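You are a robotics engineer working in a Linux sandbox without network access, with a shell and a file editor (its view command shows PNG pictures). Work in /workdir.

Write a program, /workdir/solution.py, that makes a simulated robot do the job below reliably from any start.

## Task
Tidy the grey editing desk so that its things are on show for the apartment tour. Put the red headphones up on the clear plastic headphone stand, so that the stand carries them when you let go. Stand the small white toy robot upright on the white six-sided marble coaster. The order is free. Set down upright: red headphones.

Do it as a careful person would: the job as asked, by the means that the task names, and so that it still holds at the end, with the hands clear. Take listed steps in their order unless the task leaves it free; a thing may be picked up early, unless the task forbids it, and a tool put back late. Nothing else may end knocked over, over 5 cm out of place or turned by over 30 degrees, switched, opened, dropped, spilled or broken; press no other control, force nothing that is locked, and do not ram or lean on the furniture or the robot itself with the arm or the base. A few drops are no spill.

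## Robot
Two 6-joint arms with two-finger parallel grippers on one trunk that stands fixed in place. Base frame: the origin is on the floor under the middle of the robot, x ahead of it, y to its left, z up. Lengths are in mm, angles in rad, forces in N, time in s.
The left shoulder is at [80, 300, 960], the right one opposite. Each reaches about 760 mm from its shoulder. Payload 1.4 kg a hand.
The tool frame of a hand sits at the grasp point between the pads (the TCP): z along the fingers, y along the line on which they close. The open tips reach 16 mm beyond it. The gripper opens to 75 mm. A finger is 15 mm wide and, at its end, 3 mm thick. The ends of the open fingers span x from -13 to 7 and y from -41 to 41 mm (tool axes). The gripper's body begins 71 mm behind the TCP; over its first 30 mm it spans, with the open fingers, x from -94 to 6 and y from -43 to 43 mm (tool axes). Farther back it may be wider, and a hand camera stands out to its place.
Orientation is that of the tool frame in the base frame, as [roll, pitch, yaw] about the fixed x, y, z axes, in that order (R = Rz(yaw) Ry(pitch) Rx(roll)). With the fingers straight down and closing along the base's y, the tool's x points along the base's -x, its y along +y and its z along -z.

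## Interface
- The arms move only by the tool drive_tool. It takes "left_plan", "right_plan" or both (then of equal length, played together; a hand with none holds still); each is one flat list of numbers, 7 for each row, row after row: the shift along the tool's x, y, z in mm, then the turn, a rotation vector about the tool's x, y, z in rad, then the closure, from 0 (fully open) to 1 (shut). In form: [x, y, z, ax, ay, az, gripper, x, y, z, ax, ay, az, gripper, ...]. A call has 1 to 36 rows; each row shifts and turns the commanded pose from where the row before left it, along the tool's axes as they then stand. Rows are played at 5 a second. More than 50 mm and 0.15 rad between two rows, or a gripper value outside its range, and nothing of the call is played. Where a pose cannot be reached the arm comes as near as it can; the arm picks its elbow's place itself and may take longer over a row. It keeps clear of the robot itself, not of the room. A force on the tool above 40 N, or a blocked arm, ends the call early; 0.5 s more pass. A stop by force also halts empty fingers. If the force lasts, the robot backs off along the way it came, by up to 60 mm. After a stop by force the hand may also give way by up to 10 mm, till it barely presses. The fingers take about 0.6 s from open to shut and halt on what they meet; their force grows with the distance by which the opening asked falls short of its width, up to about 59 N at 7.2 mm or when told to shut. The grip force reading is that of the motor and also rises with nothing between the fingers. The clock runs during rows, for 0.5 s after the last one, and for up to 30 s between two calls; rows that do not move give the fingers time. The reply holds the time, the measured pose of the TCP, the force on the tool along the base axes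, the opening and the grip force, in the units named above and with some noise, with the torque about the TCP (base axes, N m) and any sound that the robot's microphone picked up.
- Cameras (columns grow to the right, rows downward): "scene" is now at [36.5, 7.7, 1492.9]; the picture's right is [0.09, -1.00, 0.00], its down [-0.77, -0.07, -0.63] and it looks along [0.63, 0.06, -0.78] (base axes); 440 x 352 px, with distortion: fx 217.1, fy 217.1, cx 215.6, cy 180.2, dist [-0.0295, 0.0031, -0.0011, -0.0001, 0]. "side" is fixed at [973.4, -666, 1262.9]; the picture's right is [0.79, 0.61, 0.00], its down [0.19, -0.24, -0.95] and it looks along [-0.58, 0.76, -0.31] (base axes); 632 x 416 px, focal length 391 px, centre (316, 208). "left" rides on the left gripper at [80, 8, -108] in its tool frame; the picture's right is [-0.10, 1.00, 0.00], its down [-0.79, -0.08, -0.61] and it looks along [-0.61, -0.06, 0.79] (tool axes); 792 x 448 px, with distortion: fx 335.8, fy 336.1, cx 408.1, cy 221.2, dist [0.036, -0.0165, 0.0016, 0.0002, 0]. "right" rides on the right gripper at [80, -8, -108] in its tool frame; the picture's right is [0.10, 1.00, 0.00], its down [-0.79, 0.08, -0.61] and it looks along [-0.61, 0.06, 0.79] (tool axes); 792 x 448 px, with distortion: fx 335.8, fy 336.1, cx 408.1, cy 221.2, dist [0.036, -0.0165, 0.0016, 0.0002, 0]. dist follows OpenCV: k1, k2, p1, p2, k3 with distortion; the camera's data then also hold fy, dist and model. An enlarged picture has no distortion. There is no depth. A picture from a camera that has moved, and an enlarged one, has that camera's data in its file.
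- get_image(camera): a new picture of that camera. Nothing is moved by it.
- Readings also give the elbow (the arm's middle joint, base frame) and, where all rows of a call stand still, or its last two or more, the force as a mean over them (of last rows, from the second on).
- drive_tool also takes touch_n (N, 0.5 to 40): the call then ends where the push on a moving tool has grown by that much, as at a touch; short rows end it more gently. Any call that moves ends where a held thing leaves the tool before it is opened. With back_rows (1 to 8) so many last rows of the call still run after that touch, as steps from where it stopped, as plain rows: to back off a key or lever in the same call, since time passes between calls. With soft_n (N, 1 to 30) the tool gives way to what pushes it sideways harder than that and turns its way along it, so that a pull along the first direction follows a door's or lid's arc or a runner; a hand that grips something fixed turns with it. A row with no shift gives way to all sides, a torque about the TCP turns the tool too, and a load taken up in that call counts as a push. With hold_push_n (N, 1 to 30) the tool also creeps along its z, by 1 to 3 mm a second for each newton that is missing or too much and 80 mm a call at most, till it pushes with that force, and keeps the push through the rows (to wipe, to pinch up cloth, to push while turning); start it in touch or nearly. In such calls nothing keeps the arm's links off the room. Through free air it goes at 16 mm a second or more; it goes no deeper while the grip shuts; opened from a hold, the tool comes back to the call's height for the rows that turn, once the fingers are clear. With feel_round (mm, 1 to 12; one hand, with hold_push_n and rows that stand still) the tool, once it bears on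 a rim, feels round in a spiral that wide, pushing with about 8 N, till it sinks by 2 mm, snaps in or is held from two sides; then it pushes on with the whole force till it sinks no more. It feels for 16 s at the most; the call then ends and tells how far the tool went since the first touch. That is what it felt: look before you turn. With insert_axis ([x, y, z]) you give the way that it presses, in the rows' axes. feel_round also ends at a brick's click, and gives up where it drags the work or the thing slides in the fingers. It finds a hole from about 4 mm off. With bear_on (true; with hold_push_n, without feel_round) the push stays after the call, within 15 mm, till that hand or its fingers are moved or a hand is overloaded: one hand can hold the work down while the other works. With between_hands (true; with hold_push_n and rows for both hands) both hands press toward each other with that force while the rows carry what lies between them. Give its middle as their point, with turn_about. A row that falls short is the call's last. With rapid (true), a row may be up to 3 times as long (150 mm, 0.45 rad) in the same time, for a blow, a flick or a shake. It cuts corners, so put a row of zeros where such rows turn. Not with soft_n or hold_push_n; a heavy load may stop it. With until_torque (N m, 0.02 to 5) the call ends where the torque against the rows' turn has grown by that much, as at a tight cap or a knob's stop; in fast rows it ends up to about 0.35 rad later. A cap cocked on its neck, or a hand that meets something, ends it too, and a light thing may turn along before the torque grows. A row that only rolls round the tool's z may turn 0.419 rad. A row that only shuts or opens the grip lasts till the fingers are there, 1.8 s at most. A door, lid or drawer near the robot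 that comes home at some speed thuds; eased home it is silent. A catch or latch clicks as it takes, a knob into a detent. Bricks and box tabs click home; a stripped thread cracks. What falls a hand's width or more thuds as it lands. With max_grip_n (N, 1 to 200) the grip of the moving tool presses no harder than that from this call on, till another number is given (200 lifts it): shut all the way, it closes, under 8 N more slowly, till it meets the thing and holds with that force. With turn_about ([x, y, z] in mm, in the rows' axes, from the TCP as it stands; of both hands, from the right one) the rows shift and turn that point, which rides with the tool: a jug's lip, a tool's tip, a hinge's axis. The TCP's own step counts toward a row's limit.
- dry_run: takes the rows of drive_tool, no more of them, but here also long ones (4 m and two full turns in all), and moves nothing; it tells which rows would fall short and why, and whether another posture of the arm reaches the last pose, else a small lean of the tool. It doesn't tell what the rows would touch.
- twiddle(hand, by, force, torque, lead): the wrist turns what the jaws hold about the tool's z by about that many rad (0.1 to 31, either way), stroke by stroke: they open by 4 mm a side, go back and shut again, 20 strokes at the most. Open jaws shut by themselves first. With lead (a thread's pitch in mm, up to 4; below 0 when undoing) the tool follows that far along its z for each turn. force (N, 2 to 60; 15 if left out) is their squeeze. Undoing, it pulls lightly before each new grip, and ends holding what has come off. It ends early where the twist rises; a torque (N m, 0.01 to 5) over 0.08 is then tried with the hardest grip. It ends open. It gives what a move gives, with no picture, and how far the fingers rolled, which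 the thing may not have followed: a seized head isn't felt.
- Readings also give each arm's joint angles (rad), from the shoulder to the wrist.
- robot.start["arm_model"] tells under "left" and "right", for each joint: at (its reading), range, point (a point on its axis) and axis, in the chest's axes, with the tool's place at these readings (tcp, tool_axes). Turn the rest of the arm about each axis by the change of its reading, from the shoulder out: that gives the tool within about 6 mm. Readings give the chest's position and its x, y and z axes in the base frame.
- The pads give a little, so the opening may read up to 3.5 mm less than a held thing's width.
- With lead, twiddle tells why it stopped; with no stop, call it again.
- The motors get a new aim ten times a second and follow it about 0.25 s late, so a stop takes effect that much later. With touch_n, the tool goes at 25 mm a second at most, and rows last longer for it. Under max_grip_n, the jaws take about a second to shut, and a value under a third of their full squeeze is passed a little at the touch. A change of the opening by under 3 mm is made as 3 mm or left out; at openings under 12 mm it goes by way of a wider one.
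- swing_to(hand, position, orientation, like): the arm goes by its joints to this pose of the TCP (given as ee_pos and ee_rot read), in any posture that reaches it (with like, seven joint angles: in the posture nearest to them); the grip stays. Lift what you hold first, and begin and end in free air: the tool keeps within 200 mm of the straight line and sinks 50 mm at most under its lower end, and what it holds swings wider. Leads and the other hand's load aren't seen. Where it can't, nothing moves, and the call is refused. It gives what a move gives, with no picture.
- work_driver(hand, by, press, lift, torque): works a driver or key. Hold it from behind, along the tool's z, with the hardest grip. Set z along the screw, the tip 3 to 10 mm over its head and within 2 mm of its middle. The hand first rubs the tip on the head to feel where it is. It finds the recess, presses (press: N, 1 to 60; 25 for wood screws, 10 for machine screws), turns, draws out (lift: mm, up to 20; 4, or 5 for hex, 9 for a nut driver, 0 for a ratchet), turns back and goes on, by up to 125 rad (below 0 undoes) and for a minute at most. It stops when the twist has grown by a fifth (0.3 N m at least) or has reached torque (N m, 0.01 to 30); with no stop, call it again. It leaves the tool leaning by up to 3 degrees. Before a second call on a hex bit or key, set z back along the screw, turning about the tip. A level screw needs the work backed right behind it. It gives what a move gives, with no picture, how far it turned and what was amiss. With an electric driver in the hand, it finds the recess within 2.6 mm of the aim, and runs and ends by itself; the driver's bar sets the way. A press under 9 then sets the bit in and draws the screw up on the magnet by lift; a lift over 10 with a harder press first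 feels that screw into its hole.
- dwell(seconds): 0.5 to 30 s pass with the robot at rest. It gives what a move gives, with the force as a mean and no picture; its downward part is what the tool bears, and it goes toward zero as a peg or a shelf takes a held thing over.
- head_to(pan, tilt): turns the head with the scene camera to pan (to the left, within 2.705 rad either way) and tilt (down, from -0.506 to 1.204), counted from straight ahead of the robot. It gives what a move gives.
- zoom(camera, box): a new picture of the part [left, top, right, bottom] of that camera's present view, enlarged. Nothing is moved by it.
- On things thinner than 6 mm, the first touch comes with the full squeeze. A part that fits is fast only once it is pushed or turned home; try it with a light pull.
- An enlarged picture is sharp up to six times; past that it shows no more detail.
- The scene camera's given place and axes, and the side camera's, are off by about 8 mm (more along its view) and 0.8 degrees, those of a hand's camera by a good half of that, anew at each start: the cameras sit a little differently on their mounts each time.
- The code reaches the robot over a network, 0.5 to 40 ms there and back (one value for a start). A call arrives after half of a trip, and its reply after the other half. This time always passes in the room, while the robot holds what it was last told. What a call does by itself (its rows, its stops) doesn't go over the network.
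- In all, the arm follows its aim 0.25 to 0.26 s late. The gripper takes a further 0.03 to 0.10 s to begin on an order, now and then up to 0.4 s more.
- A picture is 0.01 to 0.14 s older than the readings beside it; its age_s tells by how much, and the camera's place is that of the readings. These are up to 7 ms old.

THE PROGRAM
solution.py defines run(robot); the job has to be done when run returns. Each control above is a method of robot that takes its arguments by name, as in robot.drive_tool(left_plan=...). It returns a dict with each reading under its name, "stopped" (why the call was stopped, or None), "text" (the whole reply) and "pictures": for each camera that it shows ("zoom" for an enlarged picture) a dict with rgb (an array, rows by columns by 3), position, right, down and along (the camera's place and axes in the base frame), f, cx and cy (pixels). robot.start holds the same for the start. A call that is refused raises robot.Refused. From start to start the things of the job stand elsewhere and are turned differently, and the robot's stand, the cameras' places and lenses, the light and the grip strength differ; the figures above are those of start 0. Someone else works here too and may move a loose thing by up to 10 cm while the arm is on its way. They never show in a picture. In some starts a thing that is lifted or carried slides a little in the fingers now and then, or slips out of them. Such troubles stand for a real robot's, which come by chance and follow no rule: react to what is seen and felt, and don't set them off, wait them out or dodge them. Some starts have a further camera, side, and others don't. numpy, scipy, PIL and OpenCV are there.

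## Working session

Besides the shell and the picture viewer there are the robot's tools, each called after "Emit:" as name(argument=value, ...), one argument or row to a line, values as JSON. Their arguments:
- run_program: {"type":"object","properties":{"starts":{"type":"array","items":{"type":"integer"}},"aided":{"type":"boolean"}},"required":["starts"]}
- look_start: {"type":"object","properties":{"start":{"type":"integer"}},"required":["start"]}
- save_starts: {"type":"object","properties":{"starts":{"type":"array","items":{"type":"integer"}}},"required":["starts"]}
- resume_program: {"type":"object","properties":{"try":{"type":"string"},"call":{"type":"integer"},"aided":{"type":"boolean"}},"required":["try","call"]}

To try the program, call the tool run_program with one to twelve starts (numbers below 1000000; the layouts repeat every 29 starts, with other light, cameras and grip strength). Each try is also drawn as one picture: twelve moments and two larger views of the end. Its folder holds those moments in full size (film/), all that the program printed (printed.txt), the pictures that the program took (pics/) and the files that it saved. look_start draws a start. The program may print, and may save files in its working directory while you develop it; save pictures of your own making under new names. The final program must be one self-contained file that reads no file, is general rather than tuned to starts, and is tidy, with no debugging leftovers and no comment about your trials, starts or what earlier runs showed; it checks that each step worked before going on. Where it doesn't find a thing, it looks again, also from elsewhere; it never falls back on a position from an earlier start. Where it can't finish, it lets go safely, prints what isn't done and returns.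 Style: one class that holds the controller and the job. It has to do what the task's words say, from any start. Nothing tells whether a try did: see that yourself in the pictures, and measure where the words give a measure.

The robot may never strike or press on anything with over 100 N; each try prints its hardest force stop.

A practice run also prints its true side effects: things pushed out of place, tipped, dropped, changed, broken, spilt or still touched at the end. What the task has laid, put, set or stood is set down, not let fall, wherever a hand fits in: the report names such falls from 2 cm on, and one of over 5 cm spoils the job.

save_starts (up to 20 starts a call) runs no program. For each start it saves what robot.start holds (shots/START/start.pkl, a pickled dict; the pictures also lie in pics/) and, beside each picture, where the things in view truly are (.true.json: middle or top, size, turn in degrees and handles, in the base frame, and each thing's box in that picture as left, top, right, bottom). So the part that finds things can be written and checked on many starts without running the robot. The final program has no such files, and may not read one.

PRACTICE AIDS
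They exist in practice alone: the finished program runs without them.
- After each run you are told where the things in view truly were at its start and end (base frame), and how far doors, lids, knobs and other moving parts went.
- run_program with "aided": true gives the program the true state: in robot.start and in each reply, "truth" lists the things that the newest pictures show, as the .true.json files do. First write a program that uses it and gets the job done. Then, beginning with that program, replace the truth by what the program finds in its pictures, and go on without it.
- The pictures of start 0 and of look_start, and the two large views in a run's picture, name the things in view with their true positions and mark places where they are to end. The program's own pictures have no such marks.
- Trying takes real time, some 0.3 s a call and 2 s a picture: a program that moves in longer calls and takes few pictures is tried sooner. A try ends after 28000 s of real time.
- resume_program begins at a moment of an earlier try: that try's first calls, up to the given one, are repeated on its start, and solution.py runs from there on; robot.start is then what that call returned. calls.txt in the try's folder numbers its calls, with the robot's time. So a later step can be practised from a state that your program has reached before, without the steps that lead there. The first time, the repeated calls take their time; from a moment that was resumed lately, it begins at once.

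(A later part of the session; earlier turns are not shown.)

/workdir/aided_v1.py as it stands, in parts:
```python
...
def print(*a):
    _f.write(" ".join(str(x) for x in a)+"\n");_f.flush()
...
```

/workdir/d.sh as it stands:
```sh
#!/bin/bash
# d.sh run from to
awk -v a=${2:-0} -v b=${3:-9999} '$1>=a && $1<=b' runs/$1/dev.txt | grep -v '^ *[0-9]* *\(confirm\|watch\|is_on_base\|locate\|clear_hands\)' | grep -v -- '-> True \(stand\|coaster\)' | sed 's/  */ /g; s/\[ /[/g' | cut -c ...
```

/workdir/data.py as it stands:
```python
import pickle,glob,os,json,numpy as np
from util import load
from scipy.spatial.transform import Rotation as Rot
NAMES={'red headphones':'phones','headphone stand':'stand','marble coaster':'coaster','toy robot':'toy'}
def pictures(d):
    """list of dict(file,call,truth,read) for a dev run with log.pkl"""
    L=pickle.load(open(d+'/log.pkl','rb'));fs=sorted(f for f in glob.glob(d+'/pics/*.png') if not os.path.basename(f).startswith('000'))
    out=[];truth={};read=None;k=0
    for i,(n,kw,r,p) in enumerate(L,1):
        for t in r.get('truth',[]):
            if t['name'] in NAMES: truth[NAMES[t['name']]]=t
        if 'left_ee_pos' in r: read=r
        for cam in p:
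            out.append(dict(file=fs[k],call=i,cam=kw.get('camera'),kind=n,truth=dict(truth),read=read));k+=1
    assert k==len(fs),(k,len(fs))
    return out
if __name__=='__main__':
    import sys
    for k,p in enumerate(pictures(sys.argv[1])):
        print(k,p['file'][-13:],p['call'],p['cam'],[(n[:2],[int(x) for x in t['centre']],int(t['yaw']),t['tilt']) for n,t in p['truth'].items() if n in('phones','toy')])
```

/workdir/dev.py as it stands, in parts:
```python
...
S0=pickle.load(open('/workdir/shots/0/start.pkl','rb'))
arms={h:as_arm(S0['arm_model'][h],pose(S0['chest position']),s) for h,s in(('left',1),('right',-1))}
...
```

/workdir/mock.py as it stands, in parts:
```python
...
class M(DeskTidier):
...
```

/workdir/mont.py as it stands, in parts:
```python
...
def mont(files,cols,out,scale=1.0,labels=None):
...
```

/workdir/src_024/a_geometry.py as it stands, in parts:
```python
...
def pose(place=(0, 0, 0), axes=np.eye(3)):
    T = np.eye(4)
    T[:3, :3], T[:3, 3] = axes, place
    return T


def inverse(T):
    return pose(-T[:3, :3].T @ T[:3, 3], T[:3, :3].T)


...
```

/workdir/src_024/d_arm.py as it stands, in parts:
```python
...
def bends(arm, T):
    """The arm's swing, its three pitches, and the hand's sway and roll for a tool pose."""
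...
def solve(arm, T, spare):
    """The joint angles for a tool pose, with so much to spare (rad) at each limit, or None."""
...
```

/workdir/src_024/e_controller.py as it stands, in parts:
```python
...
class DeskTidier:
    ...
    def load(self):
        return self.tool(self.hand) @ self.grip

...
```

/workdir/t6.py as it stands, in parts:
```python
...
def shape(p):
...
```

```bash
cd /workdir && cat mont.py; ls runs/025_start305/pics | grep png | tr '\n' ' ' | sed 's/.png//g'; echo; awk '{printf "%s:%s:%s ", $1,$2,substr($4,1,1)}' runs/025_start305/calls.txt; cat runs/025_start305/pics/$(ls runs/025_start305/pics | grep json | sed -n 20p)
```

```text
import sys,cv2,numpy as np
def mont(files,cols,out,scale=1.0,labels=None):
    ims=[cv2.imread(f) if isinstance(f,str) else f for f in files]
    ims=[cv2.resize(i,None,fx=scale,fy=scale,interpolation=cv2.INTER_CUBIC if scale>1 else cv2.INTER_AREA) for i in ims]
    h=max(i.shape[0] for i in ims);w=max(i.shape[1] for i in ims)
    rows=(len(ims)+cols-1)//cols
    M=np.zeros((rows*h,cols*w,3),np.uint8)
    for k,i in enumerate(ims):
        r,c=divmod(k,cols);M[r*h:r*h+i.shape[0],c*w:c*w+i.shape[1]]=i
        if labels: cv2.putText(M,str(labels[k]),(c*w+4,r*h+16),cv2.FONT_HERSHEY_SIMPLEX,0.55,(0,255,255),2)
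    cv2.imwrite(out,M)
if __name__=='__main__':
    mont(sys.argv[4:],int(sys.argv[2]),sys.argv[1],float(sys.argv[3]),[f.split('/')[-1][:-4] for f in sys.argv[4:]])
000_left 000_right 000_scene 000_side 005_scene 006_zoom 007_zoom 008_zoom 009_zoom 010_zoom 011_zoom 012_zoom 013_zoom 016_zoom 017_right 019_right 023_right 032_zoom 037_zoom 038_zoom 039_zoom 040_zoom 042_zoom 044_zoom 045_right 048_right 051_right 058_zoom 063_zoom 064_zoom 065_zoom 066_zoom 068_zoom 070_zoom 071_right 074_right 076_right 082_zoom 084_zoom 087_zoom 089_zoom 091_zoom 095_zoom 098_zoom 111_zoom 112_zoom 113_zoom 114_zoom 117_zoom 118_right 120_right 125_right 135_zoom 140_zoom 141_zoom 142_zoom 143_zoom 144_zoom 147_zoom 148_left 150_left 152_left 161_zoom 162_zoom 163_zoom 164_zoom 165_zoom 168_zoom 169_left 171_left 174_left 181_zoom 182_left 184_zoom 185_left 187_zoom 188_left 191_zoom 192_left 194_zoom 195_left 197_zoom 198_left 201_zoom 202_left 214_zoom 215_zoom 216_zoom 217_zoom 220_zoom 221_right 223_right 225_right 230_zoom 231_right 234_zoom 235_right 237_zoom 238_right 240_zoom 241_right 243_zoom 244_right 247_zoom 248_right 256_zoom 257_right 262_zoom 263_zoom 264_zoom 265_zoom 266_zoom 267_zoom 268_zoom 269_zoom 271_zoom 272_right 274_right 278_right 286_zoom 288_zoom 290_zoom 293_zoom 295_zoom 297_zoom 299_zoom 301_zoom 303_zoom 305_zoom 307_zoom 309_zoom 312_zoom 314_zoom 316_zoom 327_zoom 332_zoom 334_zoom 336_zoom 338_zoom 340_zoom 342_zoom 344_zoom 347_zoom 349_zoom 351_zoom 354_zoom 356_zoom 358_zoom 361_zoom 366_zoom 380_zoom 382_zoom 384_zoom 386_zoom 388_zoom 398_zoom 399_zoom 400_zoom 401_zoom 403_zoom 404_right 406_right 409_right 411_zoom 412_zoom 413_zoom 414_zoom 417_zoom 418_right 420_right 422_zoom 423_zoom 424_zoom 425_zoom 427_zoom 428_left 430_left 434_left 439_zoom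 441_zoom 443_zoom 456_zoom 457_zoom 458_zoom 459_zoom 460_zoom 461_zoom 462_zoom 463_zoom 464_zoom 465_zoom 466_zoom 467_zoom 469_zoom 470_right 472_right 
1:2.4:d 2:4.7:d 3:5.7:h 4:5.7:g 5:6.7:z 6:7.2:z 7:7.2:z 8:7.5:z 9:7.6:z 10:9.4:z 11:9.5:z 12:10.3:z 13:13.7:d 14:13.7:z 15:13.7:g 16:16.9:d 17:16.9:g 18:18.7:d 19:19.4:d 20:19.4:g 21:21.5:d 22:22.2:d 23:22.9:d 24:23.6:d 25:25.3:d 26:26.6:d 27:27.8:d 28:27.8:z 29:30.8:d 30:32.8:d 31:35.5:d 32:35.5:z 33:35.5:z 34:35.6:z 35:37.5:z 36:37.5:z 37:40.6:d 38:40.6:z 39:40.7:g 40:43.7:d 41:43.7:g 42:45.6:d 43:46.3:d 44:46.4:g 45:48.3:d 46:49.0:d 47:50.7:d 48:52.0:d 49:53.2:d 50:53.2:z 51:56.2:d 52:58.2:d 53:60.7:d 54:60.7:z 55:60.7:z 56:60.8:z 57:62.6:z 58:62.7:z 59:66.3:d 60:66.3:z 61:66.4:g 62:69.3:d 63:69.4:g 64:71.3:d 65:71.3:g 66:73.2:d 67:74.9:d 68:76.2:d 69:77.4:d 70:77.4:z 71:79.5:d 72:79.5:z 73:81.6:d 74:81.6:z 75:83.5:d 76:83.5:z 77:84.9:d 78:85.0:z 79:86.2:d 80:87.1:d 81:87.1:z 82:88.6:d 83:89.5:d 84:89.6:z 85:90.7:d 86:91.4:d 87:92.1:d 88:92.8:d 89:93.5:d 90:94.2:d 91:95.5:d 92:97.1:d 93:99.0:d 94:101.9:d 95:102.0:z 96:102.0:z 97:102.0:z 98:102.1:z 99:105.4:d 100:105.4:z 101:105.5:g 102:108.3:d 103:108.3:g 104:110.4:d 105:111.1:d 106:111.8:d 107:111.8:g 108:113.8:d 109:114.5:d 110:115.2:d 111:115.9:d 112:117.6:d 113:119.0:d 114:120.1:d 115:121.0:d 116:121.0:z 117:123.4:d 118:125.3:d 119:128.1:d 120:128.1:z 121:128.1:z 122:128.2:z 123:129.9:z 124:130.0:z 125:133.3:d 126:133.3:z 127:133.3:g 128:136.1:d 129:136.1:g 130:137.7:d 131:137.7:g 132:139.4:d 133:141.8:d 134:143.1:d 135:145.7:d 136:147.4:d 137:151.0:d 138:151.0:z 139:151.0:z 140:151.1:z 141:151.1:z 142:157.7:z 143:166.4:d 144:166.4:z 145:166.5:g 146:169.3:d 147:169.3:g 148:171.0:d 149:171.7:d 150:171.7:g 151:173.6:d 152:174.3:d 153:176.6:d 154:177.9:d 155:179.1:d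 156:179.1:z 157:179.1:g 158:182.1:d 159:182.1:z 160:182.2:g 161:184.9:d 162:184.9:z 163:184.9:g 164:187.6:d 165:187.6:z 166:187.6:g 167:189.6:d 168:189.6:z 169:189.7:g 170:191.3:d 171:191.3:z 172:191.3:g 173:192.7:d 174:193.4:d 175:193.4:z 176:193.4:g 177:194.4:d 178:195.1:d 179:195.8:d 180:196.6:d 181:197.3:d 182:198.0:d 183:199.3:d 184:200.8:d 185:202.9:d 186:207.7:d 187:207.7:z 188:207.8:z 189:207.8:z 190:207.9:z 191:213.3:d 192:213.3:z 193:213.4:g 194:216.4:d 195:216.4:g 196:218.1:d 197:218.1:g 198:220.0:d 199:222.3:d 200:223.6:d 201:224.5:d 202:224.6:z 203:224.6:g 204:227.9:d 205:227.9:z 206:227.9:g 207:230.4:d 208:230.4:z 209:230.4:g 210:232.9:d 211:232.9:z 212:232.9:g 213:235.4:d 214:235.4:z 215:235.4:g 216:237.0:d 217:237.0:z 218:237.0:g 219:238.0:d 220:238.7:d 221:239.5:d 222:240.4:d 223:241.1:d 224:241.8:d 225:243.1:d 226:243.1:z 227:243.2:g 228:245.4:d 229:247.6:d 230:250.9:d 231:250.9:z 232:250.9:z 233:251.0:z 234:251.0:z 235:251.3:z 236:251.3:z 237:251.4:z 238:251.4:z 239:255.2:d 240:255.2:z 241:255.3:g 242:258.1:d 243:258.2:g 244:260.2:d 245:260.9:d 246:261.7:d 247:261.7:g 248:263.7:d 249:264.5:d 250:266.0:d 251:267.3:d 252:268.5:d 253:269.4:d 254:269.4:z 255:273.1:d 256:273.1:z 257:276.4:d 258:276.4:z 259:278.8:d 260:278.8:z 261:281.3:d 262:281.4:z 263:283.4:d 264:283.4:z 265:285.4:d 266:285.4:z 267:287.2:d 268:287.2:z 269:288.8:d 270:288.8:z 271:289.9:d 272:289.9:z 273:291.0:d 274:291.0:z 275:292.4:d 276:292.4:z 277:293.7:d 278:293.7:z 279:295.8:d 280:295.8:z 281:297.2:d 282:297.2:z 283:298.4:d 284:299.2:d 285:299.9:d 286:300.6:d 287:301.3:d 288:302.0:d 289:302.8:d 290:303.5:d 291:304.2:d 292:305.5:d 293:305.5:z 294:309.3:d 295:311.2:d 296:314.8:d 297:314.8:z 298:316.5:d 299:316.5:z 300:319.0:d 301:319.0:z 302:320.7:d 303:320.7:z 304:321.9:d 305:321.9:z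 306:323.1:d 307:323.1:z 308:324.8:d 309:324.8:z 310:326.8:d 311:326.9:z 312:328.7:d 313:328.7:z 314:330.5:d 315:330.5:z 316:332.9:d 317:336.7:d 318:336.7:z 319:340.5:d 320:340.5:z 321:343.7:d 322:343.7:z 323:346.8:d 324:346.8:z 325:349.1:d 326:350.2:d 327:351.3:d 328:352.4:d 329:352.4:z 330:354.3:d 331:355.0:d 332:355.9:d 333:356.8:d 334:357.8:d 335:358.7:d 336:359.6:d 337:360.5:d 338:361.9:d 339:363.3:d 340:364.6:d 341:365.6:d 342:365.6:z 343:368.6:d 344:368.6:z 345:371.3:d 346:371.3:z 347:374.3:d 348:374.3:z 349:376.7:d 350:376.7:z 351:378.4:d 352:379.1:d 353:379.9:d 354:380.6:d 355:381.9:d 356:383.4:d 357:385.3:d 358:389.1:d 359:389.1:z 360:389.2:z 361:389.2:z 362:389.9:z 363:394.4:d 364:394.4:z 365:394.4:g 366:397.6:d 367:397.6:g 368:399.8:d 369:400.5:d 370:400.5:g 371:405.3:d 372:405.3:z 373:405.4:z 374:405.4:z 375:406.0:z 376:410.5:d 377:410.5:z 378:410.6:g 379:413.5:d 380:413.5:g 381:417.8:d 382:417.8:z 383:417.8:z 384:417.9:z 385:418.4:z 386:423.3:d 387:423.3:z 388:423.3:g 389:426.3:d 390:426.3:g 391:428.2:d 392:429.0:d 393:429.0:g 394:430.9:d 395:432.7:d 396:434.0:d 397:434.9:d 398:434.9:z 399:437.4:d 400:437.4:z 401:439.7:d 402:439.7:z 403:441.4:d 404:442.1:d 405:442.8:d 406:443.5:d 407:444.2:d 408:444.9:d 409:445.7:d 410:447.0:d 411:448.5:d 412:450.4:d 413:453.9:d 414:453.9:z 415:454.0:z 416:454.0:z 417:454.1:z 418:454.3:z 419:454.4:z 420:454.4:z 421:454.4:z 422:454.7:z 423:454.8:z 424:454.8:z 425:454.8:z 426:458.9:d 427:458.9:z 428:458.9:g 429:463.6:d 430:463.6:g {"position": [38.7, -8.5, 1496.0], "right": [-0.0992, -0.9951, 0.0], "down": [-0.7478, 0.0746, -0.6597], "along": [0.6564, -0.0655, -0.7515], "f": 1128.8, "cx": 181.7, "cy": 161.4, "age_s": 0.033}
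```

```bash
cd /workdir && P=runs/025_start305/pics; python - <<'P'
import cv2,sys
sys.path.insert(0,'.')
from mont import mont
P='runs/025_start305/pics/'
def m(ns,out,cols=6,size=260):
    ims=[]
    for n in ns:
        i=cv2.imread(P+n+'.png'); s=size/max(i.shape[:2]); ims.append(cv2.resize(i,None,fx=s,fy=s,interpolation=cv2.INTER_AREA))
    mont(ims,cols,out,1.0,ns)
z=lambda l:['%03d_zoom'%k for k in l]
m(z([32,58,82,84,87,89,91,95,98,113,135,142]),'v/a.png',4,340)
m(z([286,288,290,293,295,297,299,301,303,305,307,309,312,314,316,327,332,334,336,338]),'v/b.png',5,320)
m(z([340,342,344,347,349,351,354,356,358,361,366,380,382,384,386,388,400,403,413,417]),'v/c.png',5,320)
P
```

```text
(no output)
```

View /workdir/v/a.png

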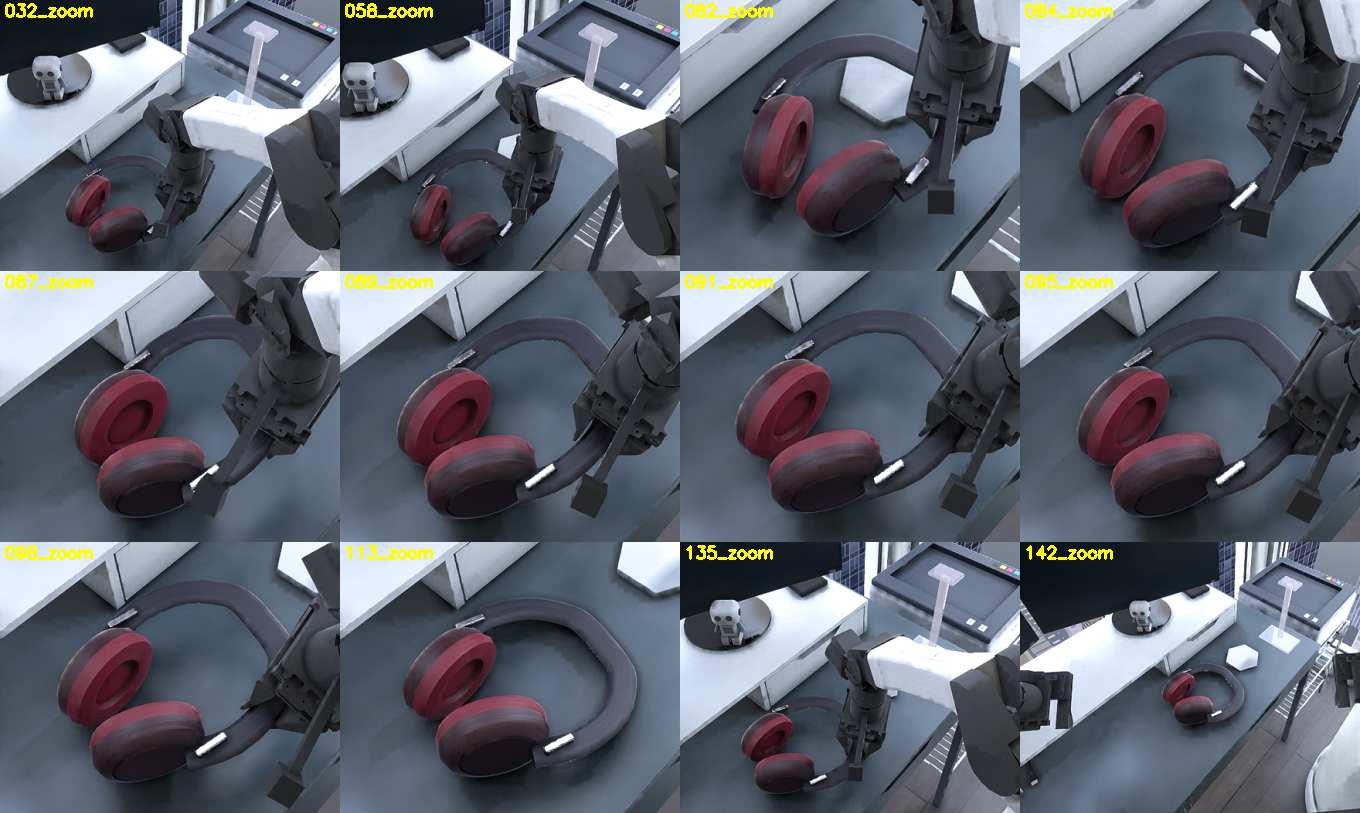

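View /workdir/v/b.png

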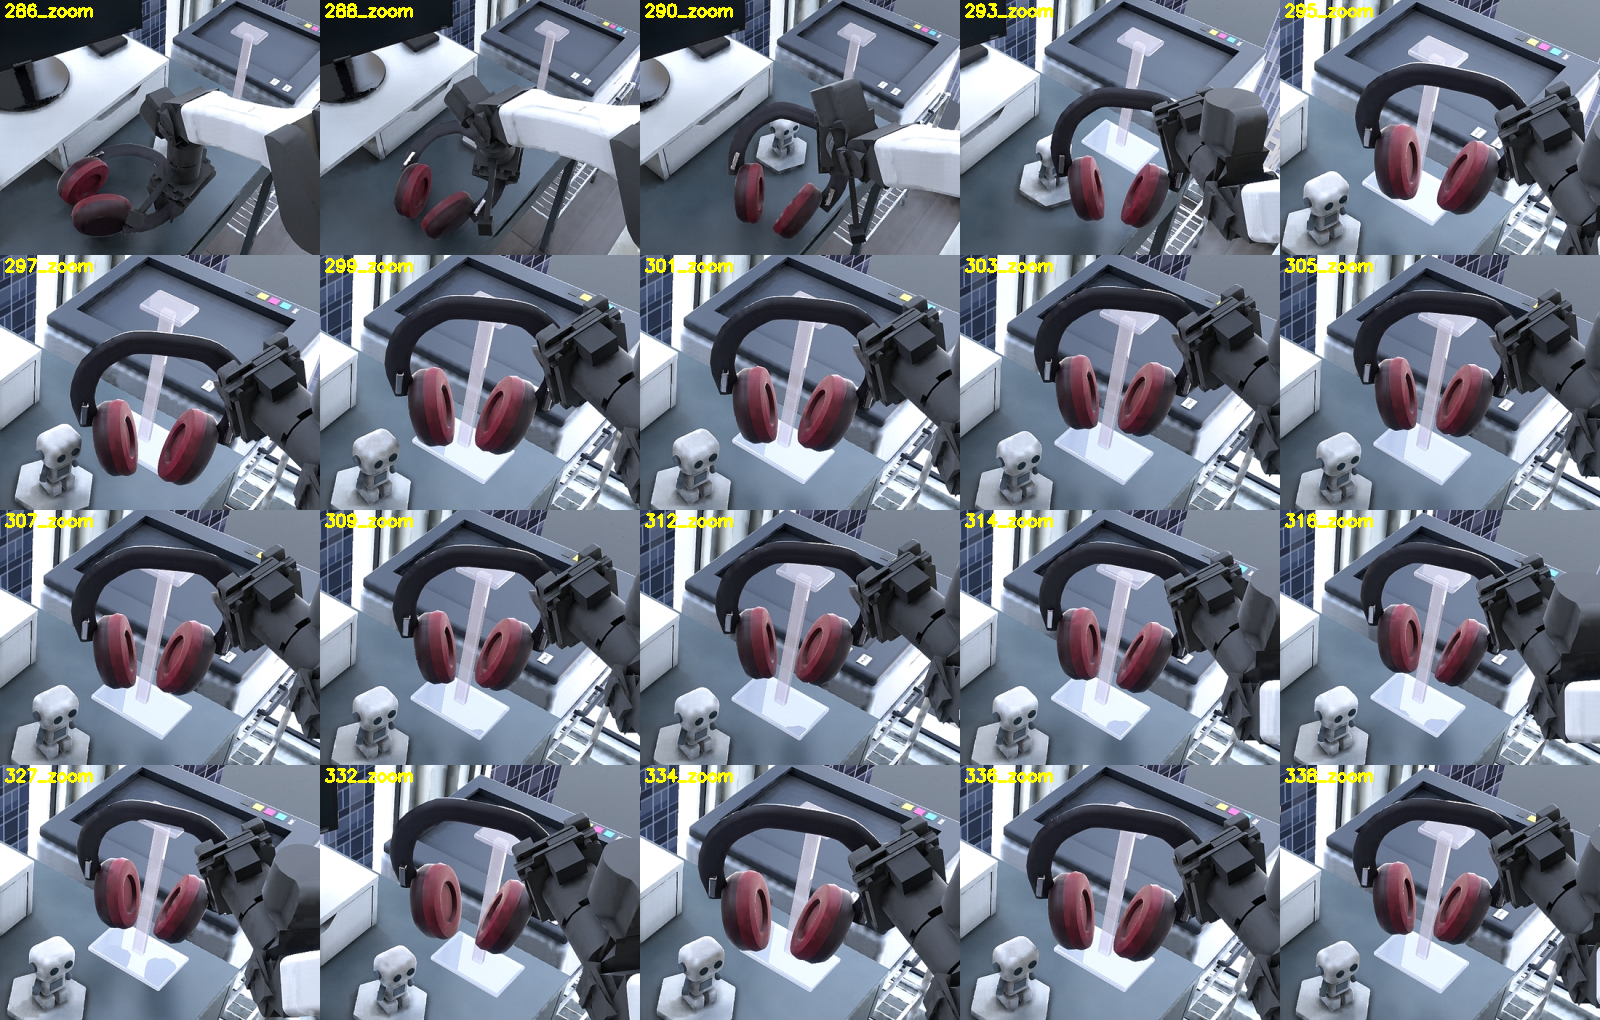

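View /workdir/v/c.png

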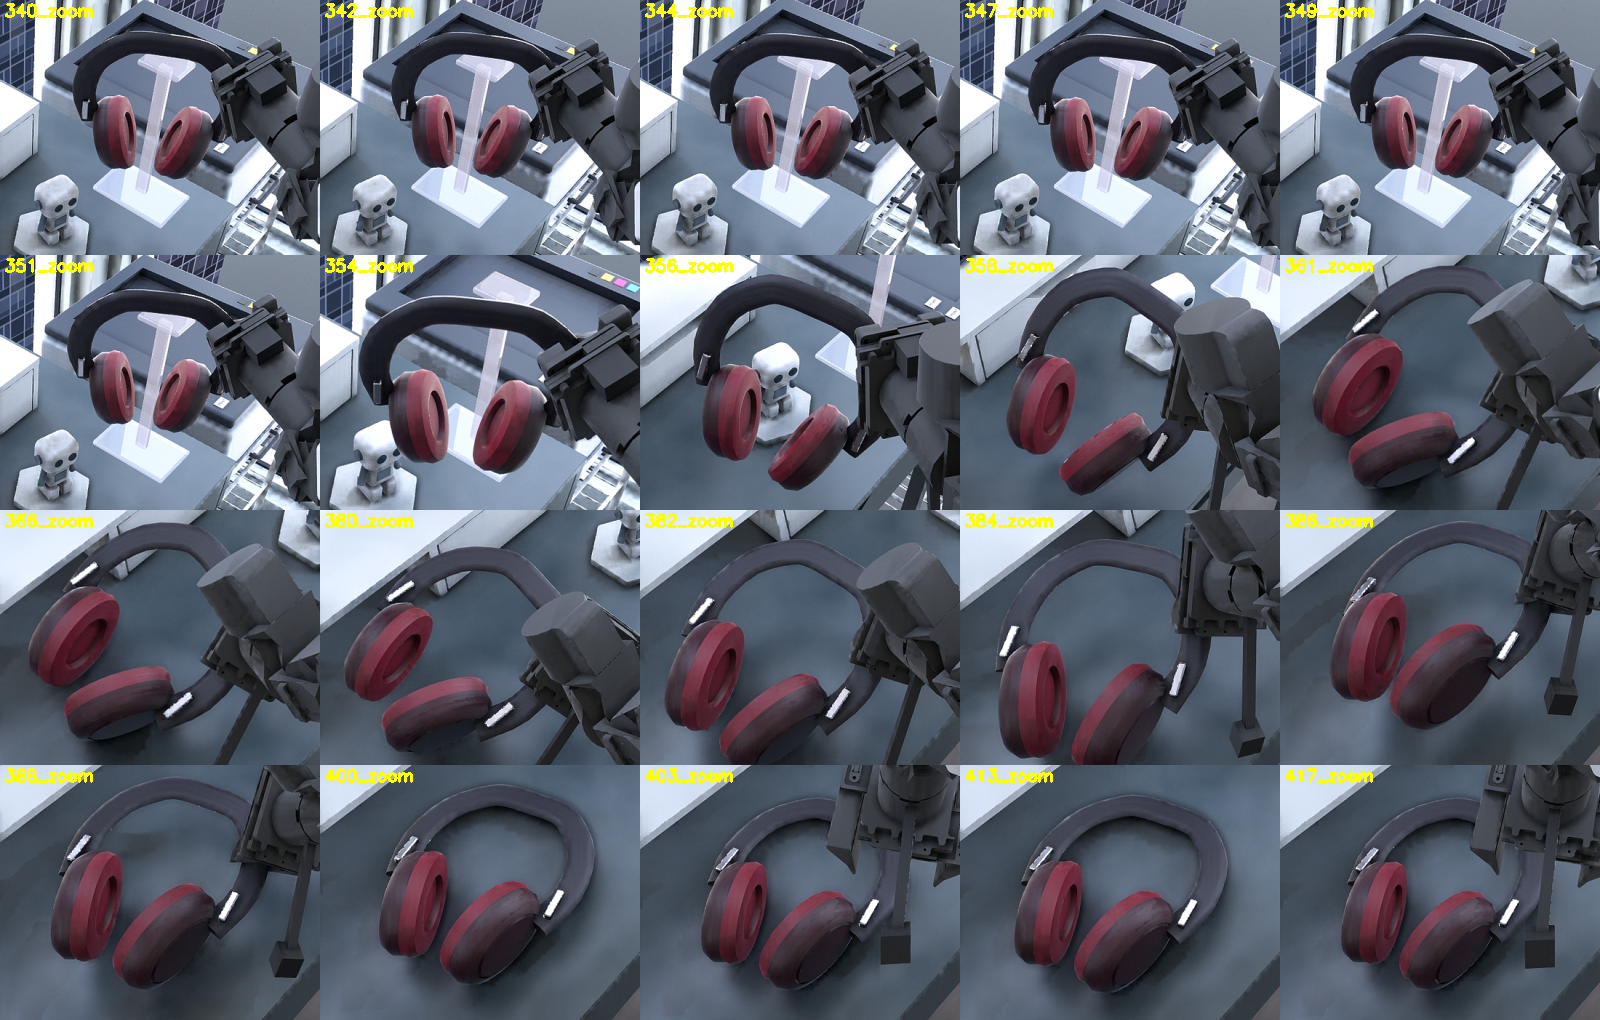

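```bash
cd /workdir && P=runs/025_start305/pics; python mont.py v/a.png 3 0.62 $P/017_right.png $P/019_right.png $P/023_right.png $P/404_right.png $P/406_right.png $P/409_right.png $P/418_right.png $P/420_right.png $P/428_left.png $P/430_left.png $P/470_right.png $P/472_right.png
```

```text
(no output)
```

View /workdir/v/a.png

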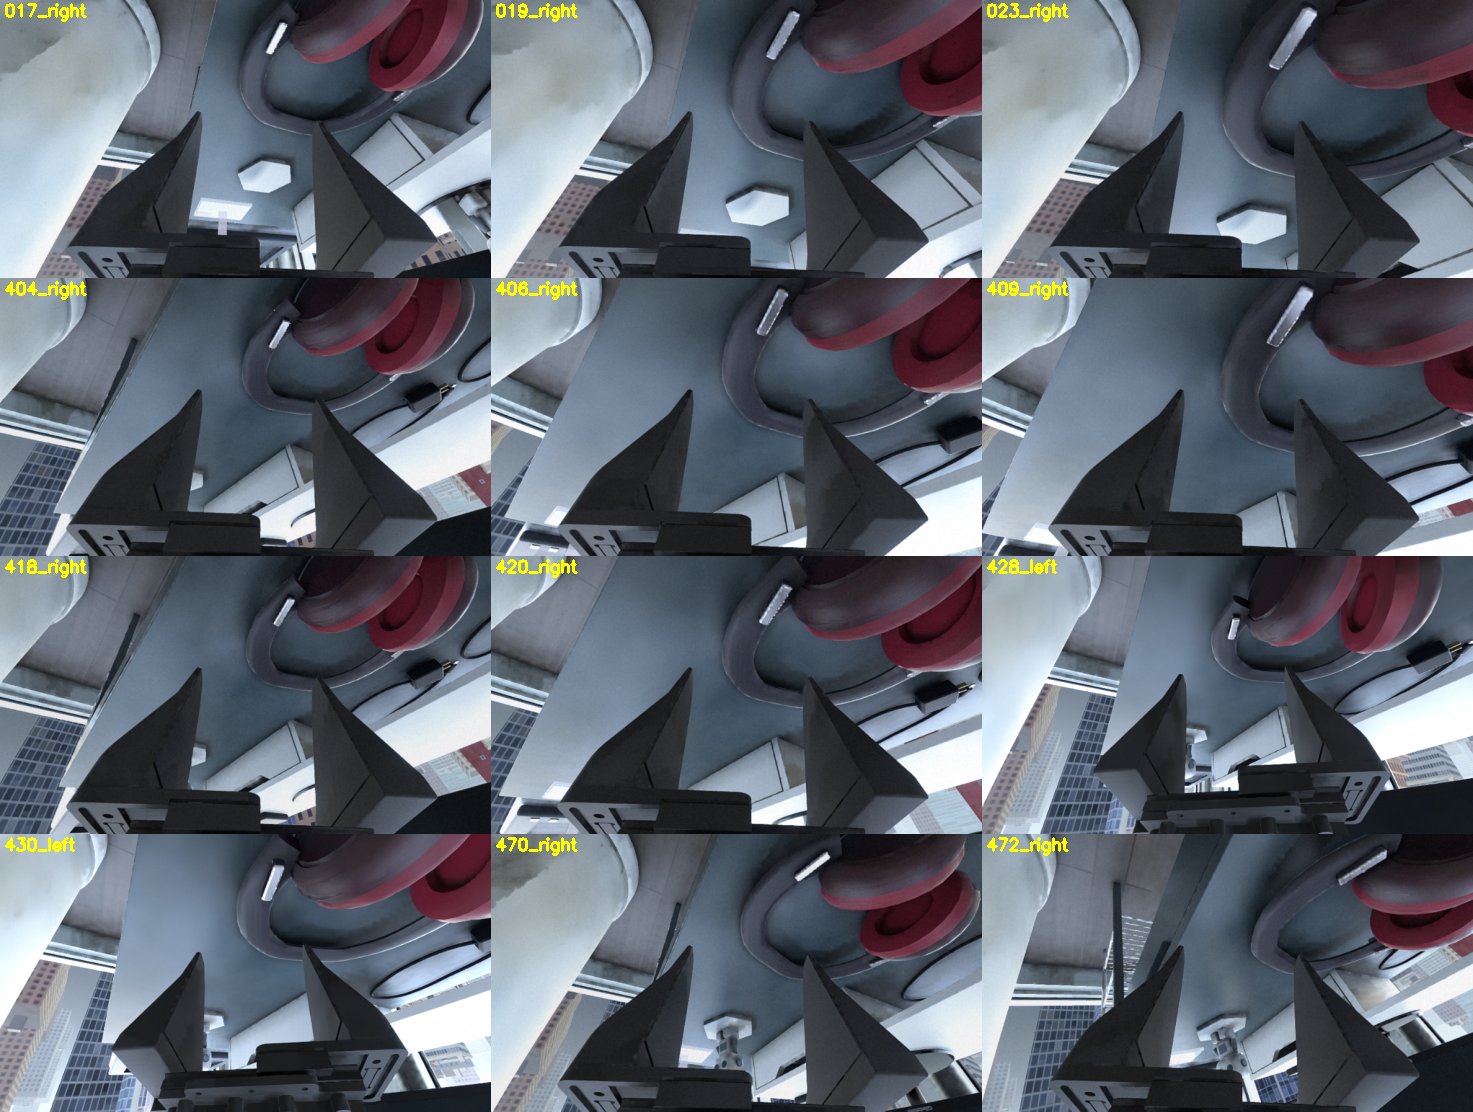

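```bash
cd /workdir && ./d.sh 026_start305 12 125 175 | grep -E "search (head|fingers)|plan|-> (right|left)|XX|bias|put_aside|lower"
```

```text
 12 plan headphones
 12 -> right g3 stop None
 15 search fingers 4 0.71 [1.1 4.3 -9. ] yaw 0 tilt 0.5 0.1s
 15 search headphones 65 0.64 [455.8 56.9 789.5] yaw 44 tilt 102.8 TRUE [460. 63. 794.] yaw 45 tilt 101 1.0s
 15 -> [463.5 56.6 795. ] yaw 44 tilt 101.0 bias [1.4 -1.2 1.9] lean [-1.7 -2.4 -0. ] mount 0.71
 17 search fingers 4 0.69 [1.3 4.1 -9. ] yaw 0 tilt 0.5 0.1s
 17 search headphones 15 0.59 [464.9 55.4 795.4] yaw 44 tilt 101.2 TRUE [460. 63. 794.] yaw 45 tilt 101 0.6s
 17 -> [463.5 56.6 795. ] yaw 44 tilt 101.0 bias [-0. 0.2 1.8] lean [-1.5 -2.5 -0. ] mount 0.71
 21 search fingers 4 0.68 [1.1 4.3 -9.3] yaw 0 tilt 0.6 0.1s
 21 search headphones 15 0.54 [463.7 56.9 795.4] yaw 44 tilt 101.0 TRUE [460. 63. 794.] yaw 45 tilt 101 0.6s
 21 -> [463.5 56.6 795. ] yaw 44 tilt 101.0 bias [-0.1 -0.1 1.5] lean [-1.5 -2.5 -0. ] mount 0.71
 28 search headphones 17 0.75 [468.4 49.8 818.3] yaw 38 tilt 90.9 TRUE [466. 57. 814.] yaw 40 tilt 90 0.4s
 29 XX carry the headphones slipped out of the fingers
 34 search headphones 180 0.75 [591.4 -37.9 795.5] yaw 46 tilt 98.1 TRUE [586. -29. 798.] yaw 48 tilt 97 1.8s
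 36 plan headphones
 36 -> right g5 stop [465.9 69.3 795. ] yaw 29 tilt 101.0
 39 search fingers 4 0.70 [0.8 3.9 -8.6] yaw 0 tilt 0.5 0.1s
 39 search headphones 65 0.63 [588.3 -33.5 795.9] yaw 47 tilt 96.8 TRUE [586. -29. 798.] yaw 48 tilt 97 0.9s
 39 -> [589.9 -37.8 795. ] yaw 47 tilt 101.0 bias [7.1 -9.7 1.9] lean [-2.6 1.5 0.6] mount 0.71
 41 search fingers 4 0.71 [1.2 4.2 -8.5] yaw 0 tilt 0.6 0.1s
 41 search headphones 15 0.54 [593.8 -42.2 797.4] yaw 47 tilt 101.1 TRUE [586. -29. 798.] yaw 48 tilt 97 0.6s
 41 -> [589.9 -37.8 795. ] yaw 47 tilt 101.0 bias [3.2 -5.2 -0.3] lean [-2.4 1.5 0.5] mount 0.71
 43 search fingers 4 0.73 [1.1 4.1 -8.8] yaw 0 tilt 0.5 0.1s
 43 search headphones 15 0.47 [591.6 -39.2 795.7] yaw 47 tilt 101.1 TRUE [586. -29. 798.] yaw 48 tilt 97 0.6s
 43 -> [589.9 -37.8 795. ] yaw 47 tilt 101.0 bias [1.5 -3.7 -0.5] lean [-2.2 1.4 0.4] mount 0.73
 46 put_aside
 50 search headphones 17 0.72 [589.7 -42.8 826.6] yaw 42 tilt 96.2 TRUE [588. -34. 824.] yaw 43 tilt 96 0.4s
 52 search headphones 17 0.74 [525.5 21. 837.1] yaw 36 tilt 99.1 TRUE [523. 29. 835.] yaw 38 tilt 99 0.4s
 54 search headphones 17 0.69 [467.2 72.7 838. ] yaw 30 tilt 101.2 TRUE [464. 80. 834.] yaw 31 tilt 101 0.4s
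 57 search headphones 17 0.68 [463.9 68.3 811.3] yaw 29 tilt 100.7 TRUE [461. 76. 807.] yaw 31 tilt 100 0.4s
 57 lower 795.0
 69 plan headphones
 69 -> right g10 stop None
 72 search fingers 4 0.73 [1.4 4.2 -8.9] yaw 0 tilt 0.5 0.1s
 72 search headphones 65 0.65 [462.2 74.1 792.2] yaw 30 tilt 104.6 TRUE [466. 79. 794.] yaw 31 tilt 101 1.0s
 72 -> [469.8 72.2 795. ] yaw 30 tilt 101.0 bias [2. -1.5 1.9] lean [-1.4 -2.6 -0.1] mount 0.73
 74 search fingers 4 0.70 [1.1 4.2 -8.9] yaw 0 tilt 0.5 0.1s
 74 search headphones 15 0.64 [471.9 71.1 795.8] yaw 30 tilt 101.2 TRUE [466. 79. 794.] yaw 31 tilt 101 0.7s
 74 -> [469.8 72.2 795. ] yaw 30 tilt 101.0 bias [-0. -0.2 1.6] lean [-1.2 -2.7 -0.1] mount 0.73
 77 search fingers 4 0.70 [1.4 4. -8.8] yaw 0 tilt 0.5 0.1s
 77 search headphones 15 0.56 [469.7 72.6 794.3] yaw 30 tilt 101.1 TRUE [466. 79. 794.] yaw 31 tilt 101 0.6s
 77 -> [469.8 72.2 795. ] yaw 30 tilt 101.0 bias [0.1 -0.5 2.6] lean [-1. -2.6 -0.2] mount 0.73
 86 search headphones 17 0.75 [479. 59.3 823.3] yaw 24 tilt 99.7 TRUE [476. 67. 821.] yaw 25 tilt 99 0.4s
 88 search headphones 17 0.78 [543.7 -16.7 861.5] yaw 38 tilt 74.4 TRUE [540. -8. 861.] yaw 39 tilt 74 0.4s
 90 search headphones 17 0.75 [591.2 -96.6 882.4] yaw 53 tilt 48.7 TRUE [589. -88. 882.] yaw 55 tilt 48 0.4s
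 92 search headphones 17 0.72 [611.9 -171.2 907.7] yaw 67 tilt 24.5 TRUE [611. -162. 907.] yaw 69 tilt 24 0.4s
 94 search headphones 17 0.72 [630.4 -239.5 946.5] yaw 79 tilt 5.5 TRUE [632. -230. 946.] yaw 81 tilt 6 0.4s
 96 search headphones 17 0.72 [656.6 -237.6 929.7] yaw 85 tilt 0.9 TRUE [659. -229. 928.] yaw 87 tilt 1 0.4s
 98 search headphones 17 0.70 [688.7 -243.6 932.4] yaw 85 tilt 0.7 TRUE [691. -234. 931.] yaw 87 tilt 0 0.4s
100 search headphones 17 0.69 [707. -243.3 931.5] yaw 85 tilt 0.3 TRUE [709. -233. 930.] yaw 87 tilt 0 0.4s
102 search headphones 17 0.69 [720.3 -244.9 931.5] yaw 85 tilt 0.7 TRUE [722. -235. 931.] yaw 87 tilt 0 0.4s
104 search headphones 17 0.69 [729.1 -246.4 930.1] yaw 85 tilt 0.5 TRUE [730. -236. 930.] yaw 87 tilt 0 0.4s
104 lower 904.8840992934556
113 search headphones 17 0.68 [732.2 -246.3 906.2] yaw 85 tilt 2.1 TRUE [733. -236. 906.] yaw 87 tilt 2 0.4s
124 plan toy
124 -> left g2 stop None
```

```bash
cd /workdir && cat mock.py | head -60; ls; cat runs/025_start305/pics/472_right.json; ls shots | head -3
```

```text
from dev import *
import sys,copy
N={'red headphones':'headphones','headphone stand':'stand','marble coaster':'coaster','toy robot':'toy'}
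def layout(s):
    T={}
    for f in glob.glob(f'shots/{s}/pics/*.true.json'):
        for t in json.load(open(f))['things']:
            if t['name'] in N:T[N[t['name']]]=truthT(t)
    return T
class R:
    Refused=KeyError
    start=S0
class M(DeskTidier):
    def __init__(s,n):
        R.start=copy.copy(S0);super().__init__(R)
        s.things=layout(n);off=s.things['headphones'][:3,3]-(425,28,794)
        s.room=pose((off[0],off[1],0),turn(Z,-45));s.scene={'camera':pose((36,0,1493))}
        for h in SIDES:s.put(h,PARKS[h])
    def put(s,h,T):
        T=s.as_read(h,T);q=solve(s.arms[h],T,-.05);s.reading[h+'_ee_pos']=T[:3,3];s.reading[h+'_ee_rot']=Rotation.from_matrix(T[:3,:3]).as_euler('xyz')
        s.reading[h+'_joint angles']=np.insert(q,2,0)
    def go(s,h,T):
        t=time.time();p=s.route(h,T);ob=s.obstacles(h)
        s.out+=' | %d/%d %.1fs'%(milestones(p)[-1],apart(p[0],p[-1]),time.time()-t)
        if s.held:s.out+=' top %d'%max((P@s.grip)[2,3] for P in p)
        s.put(h,T)
    def drive(s,h,poses,*a,**k):s.put(h,poses[-1]);s.out+=' down%d'%s.load()[2,3]
    def job(s,name):
        s.out=''
        for rnd in range(4):
            t=time.time();h,g,o,stop=s.plan(name)
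            s.out+=' %s %s %s%.1fs'%(h,gname(name,g),'STOP ' if stop is not None else '',time.time()-t)
            G=s.things[name]@g;s.go(h,s.approach(h,G)[0]);s.hand,s.held,s.grip=h,name,inverse(g);s.things.pop(name)
            s.reading[h+'_finger_gap']=o
            s.put(h,shifted(G,30*Z-10*G[:3,2]*(1,1,0)));s.come_down()
            c,end=s.best_end(name,h,g,o,s.ends(name,h) if stop is None else [(0,stop)],s.obstacles(h))
            if end is None: s.out+=' NOGOAL';return
            B=s.things[BASES[name]][:3,3];goal=end[-1]
            s.out+=' cost %.1f az %d off %d tilt %d'%(c,heading((goal@g)[:3,2]),np.linalg.norm((goal[:3,3]-B)[:2]),tilt(goal))
            if len(end)>2:s.out+=' yaw %d>%d lift %d'%(heading(end[0][:3,0]),heading(goal[:3,0]),end[0][2,3]-goal[2,3]+.5)
            s.go(h,end[0]@g);s.held=None;s.things[name]=goal;s.reading[h+'_finger_gap']=75
            s.put(h,goal@g@pose(-75*Z));s.go(h,s.as_seen(h,PARKS[h]))
            if stop is None:return
        s.out+=' !! loops'
def gname(name,g):return ([ 'g%d'%i for i,x in enumerate(GRASPS[name]) if x[1] is g]+['r%d'%i for i,x in enumerate(ROUGH_GRASPS[name]) if x[1] is g])[0]
if __name__=='__main__':
    for n in range(29):
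        m=M(n)
        for name in BASES:
            try:m.job(name)
            except RuntimeError as e:m.out+=' !! %s'%e
            print(n,name[:3],m.out)
__pycache__
aided_v1.py
build.sh
bundle.py
d.sh
data.py
dev.py
e1.py
e2.py
ed.py
fingers.pkl
kin.py
lay.py
mc.py
mc2.py
mc_none.txt
mock.py
mont.py
phones.pkl
pics
room.pkl
runs
shapes_dev.py
shots
show.py
solution.py
src
src_015
src_019
src_024
st1.py
st2.py
st3.py
st4.py
st5.py
st6.py
st7.py
stand.pkl
start0
summ.py
summ2.py
t1.py
t10.py
t11.py
t12.py
t13.py
t14.py
t15.py
t16.py
t17.py
t18.py
t19.py
t2.py
t20.py
t21.py
t22.py
t3.py
t4.py
t5.py
t6.py
t7.py
t8.py
t9.py
tl.py
toy.pkl
util.py
v
wide.py
{"position": [236.2, -25.0, 924.2], "right": [0.2164, 0.9338, 0.2849], "down": [0.5253, -0.3573, 0.7723], "along": [0.8229, -0.0175, -0.5678], "f": 335.8, "cx": 408.1, "cy": 221.2, "fy": 336.1, "dist": [0.036, -0.0165, 0.0016, 0.0002, 0], "model": "radial", "age_s": 0.05}0
1
10
```

```bash
cd /workdir && cat dev.py; cat > u1.py <<'P'
from dev import *
from mock import M,R
import json
P='runs/025_start305/pics/'
def cam(n):
    j=json.load(open(P+n+'.json'));return pose(j['position'],Rotation.from_matrix(np.array([j['right'],j['down'],j['along']]).T).as_matrix())
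m=M(15)
st=S0['pictures']['right'];C=pose(st['position'],Rotation.from_matrix(np.array([st['right'],st['down'],st['along']]).T).as_matrix())
T0=pose(S0['right_ee_pos'],Rotation.from_euler('xyz',S0['right_ee_rot']).as_matrix())
given=pose((80,-8,-108),Rotation.from_matrix(np.array([[.1,1,0],[-.79,.08,-.61],[-.61,.06,.79]]).T).as_matrix())
a=m.arms['right'];print(a['range'])
for n in ['404','406','409','418','420','470','472']:
    T=cam(n+'_right')@inverse(given)
    print(n,T[:3,3].round(),T[:3,2].round(2),bends(a,T).round(2),solve(a,T,-.3))
P
export OMP_NUM_THREADS=1 OPENBLAS_NUM_THREADS=1; python u1.py
```

```text
import numpy as np,cv2,glob,pickle,json,time,os
for _f in sorted(glob.glob('/workdir/src/[a-e]_*.py')): exec(compile(open(_f).read(),_f,'exec'))
from util import load
from data import pictures
from mont import mont
np.set_printoptions(precision=1,suppress=True,linewidth=200)
def V(f):
    p=load(f);v=as_view(p);v['file']=f
    v['bgr']=np.clip(np.exp(np.dstack([v['image'][...,0]-(v['image'][...,1]+v['image'][...,2])/3+k for k in (v['image'][...,2],0,v['image'][...,1])]))-25,0,255).astype(np.uint8)
    return v
def truthT(t,sign=1): return pose(t['centre'],turn(Z,t['yaw'])@turn(X,sign*t['tilt']))
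COL=[(255,255,255),(0,255,0),(0,255,0),(0,255,255),(0,255,0),(255,0,255),(0,0,255),(0,128,255),(255,255,0),(255,0,0)]
def draw(v,items,s=2,crop=True,size=None,count=400,gamma=0.8,text=None):
    im=cv2.resize((255*(v['bgr']/255.)**gamma).astype(np.uint8),None,fx=s,fy=s,interpolation=cv2.INTER_CUBIC);allp=[]
    im[cv2.resize(v['open'],None,fx=s,fy=s,interpolation=cv2.INTER_NEAREST)==0,0]=160
    for shape,T in items:
        pl,n,r=outline(shape,T,v,count);px=(project(v,T,pl)+.5)*s-.5;allp.append(px)
        for q,k in zip(px,r):
            if np.abs(q).max()<1e4:cv2.circle(im,tuple(int(round(x*8)) for x in q),7,COL[k],-1,cv2.LINE_AA,3)
    if crop and allp and len(np.concatenate(allp)):
        q=np.concatenate(allp);c=(q.min(0)+q.max(0))/2;h=(q.max(0)-q.min(0)).max()/2+15*s
        a=np.maximum(c-h,0).astype(int);b=np.maximum(c+h,a+10).astype(int);cr=im[a[1]:b[1],a[0]:b[0]]
        if cr.size:im=cr
    if size:k=size/max(im.shape[:2]);im=cv2.resize(im,None,fx=k,fy=k,interpolation=cv2.INTER_AREA if k<1 else cv2.INTER_CUBIC)
    if text:cv2.putText(im,text,(3,14),0,0.45,(0,0,0),3);cv2.putText(im,text,(3,14),0,0.45,(0,255,255),1)
    return im
def dT(A,B):
    d=difference(A,B);d[3:]=np.degrees(d[3:]);return d
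S0=pickle.load(open('/workdir/shots/0/start.pkl','rb'))
arms={h:as_arm(S0['arm_model'][h],pose(S0['chest position']),s) for h,s in(('left',1),('right',-1))}
def cov(v,read,m=3):
    for h in arms:v=covered(v,arm_shape(arms[h],np.array(read[h+'_joint angles'])[JOINTS],tcp(dict(read=read),h),read[h+'_finger_gap']),pose(),m)
    return v
def tcp(q,h='right'):return pose(q['read'][h+'_ee_pos'],Rotation.from_euler('xyz',q['read'][h+'_ee_rot']).as_matrix())
GOOD=['runs/007_start%d'%n for n in(3,5,8,19,22,25,31,47,116)]
[[-2.6 -1.5  0.  -1.5  0.  -2.1]
 [ 3.   2.1  3.1  1.5  3.1  2.1]]
404 [335.  61. 905.] [ 0.1  0.1 -1. ] [ 0.8 -0.9  1.1  1.2 -0.   1. ] [0.8 0.6 1.3 1.  1.6 1. ]
406 [382.  80. 858.] [ 0.1  0.  -1. ] [ 0.8 -0.4  0.3  1.6 -0.   0.9] [0.8 1.1 0.5 1.4 1.6 0.9]
409 [390.  74. 823.] [ 0.1  0.  -1. ] [ 0.8 -0.4  0.5  1.5 -0.   0.9] [0.8 1.1 0.7 1.3 1.6 0.9]
418 [333.  56. 907.] [ 0.2  0.1 -1. ] [ 0.8 -1.   1.1  1.2 -0.   1. ] [0.8 0.6 1.3 1.  1.6 1. ]
420 [370.  75. 856.] [ 0.2  0.1 -1. ] [ 0.8 -0.7  0.9  1.2 -0.   0.9] [0.8 0.8 1.1 1.  1.6 0.9]
470 [348.  13. 907.] [ 0.1  0.  -1. ] [ 0.8 -1.   1.1  1.4 -0.1  1.1] [0.8 0.6 1.3 1.1 1.7 1.1]
472 [346. -26. 846.] [ 0.3  0.2 -0.9] [ 0.7 -1.2  1.8  0.6 -0.1  1.1] [0.7 0.3 2.  0.4 1.6 1. ]
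```

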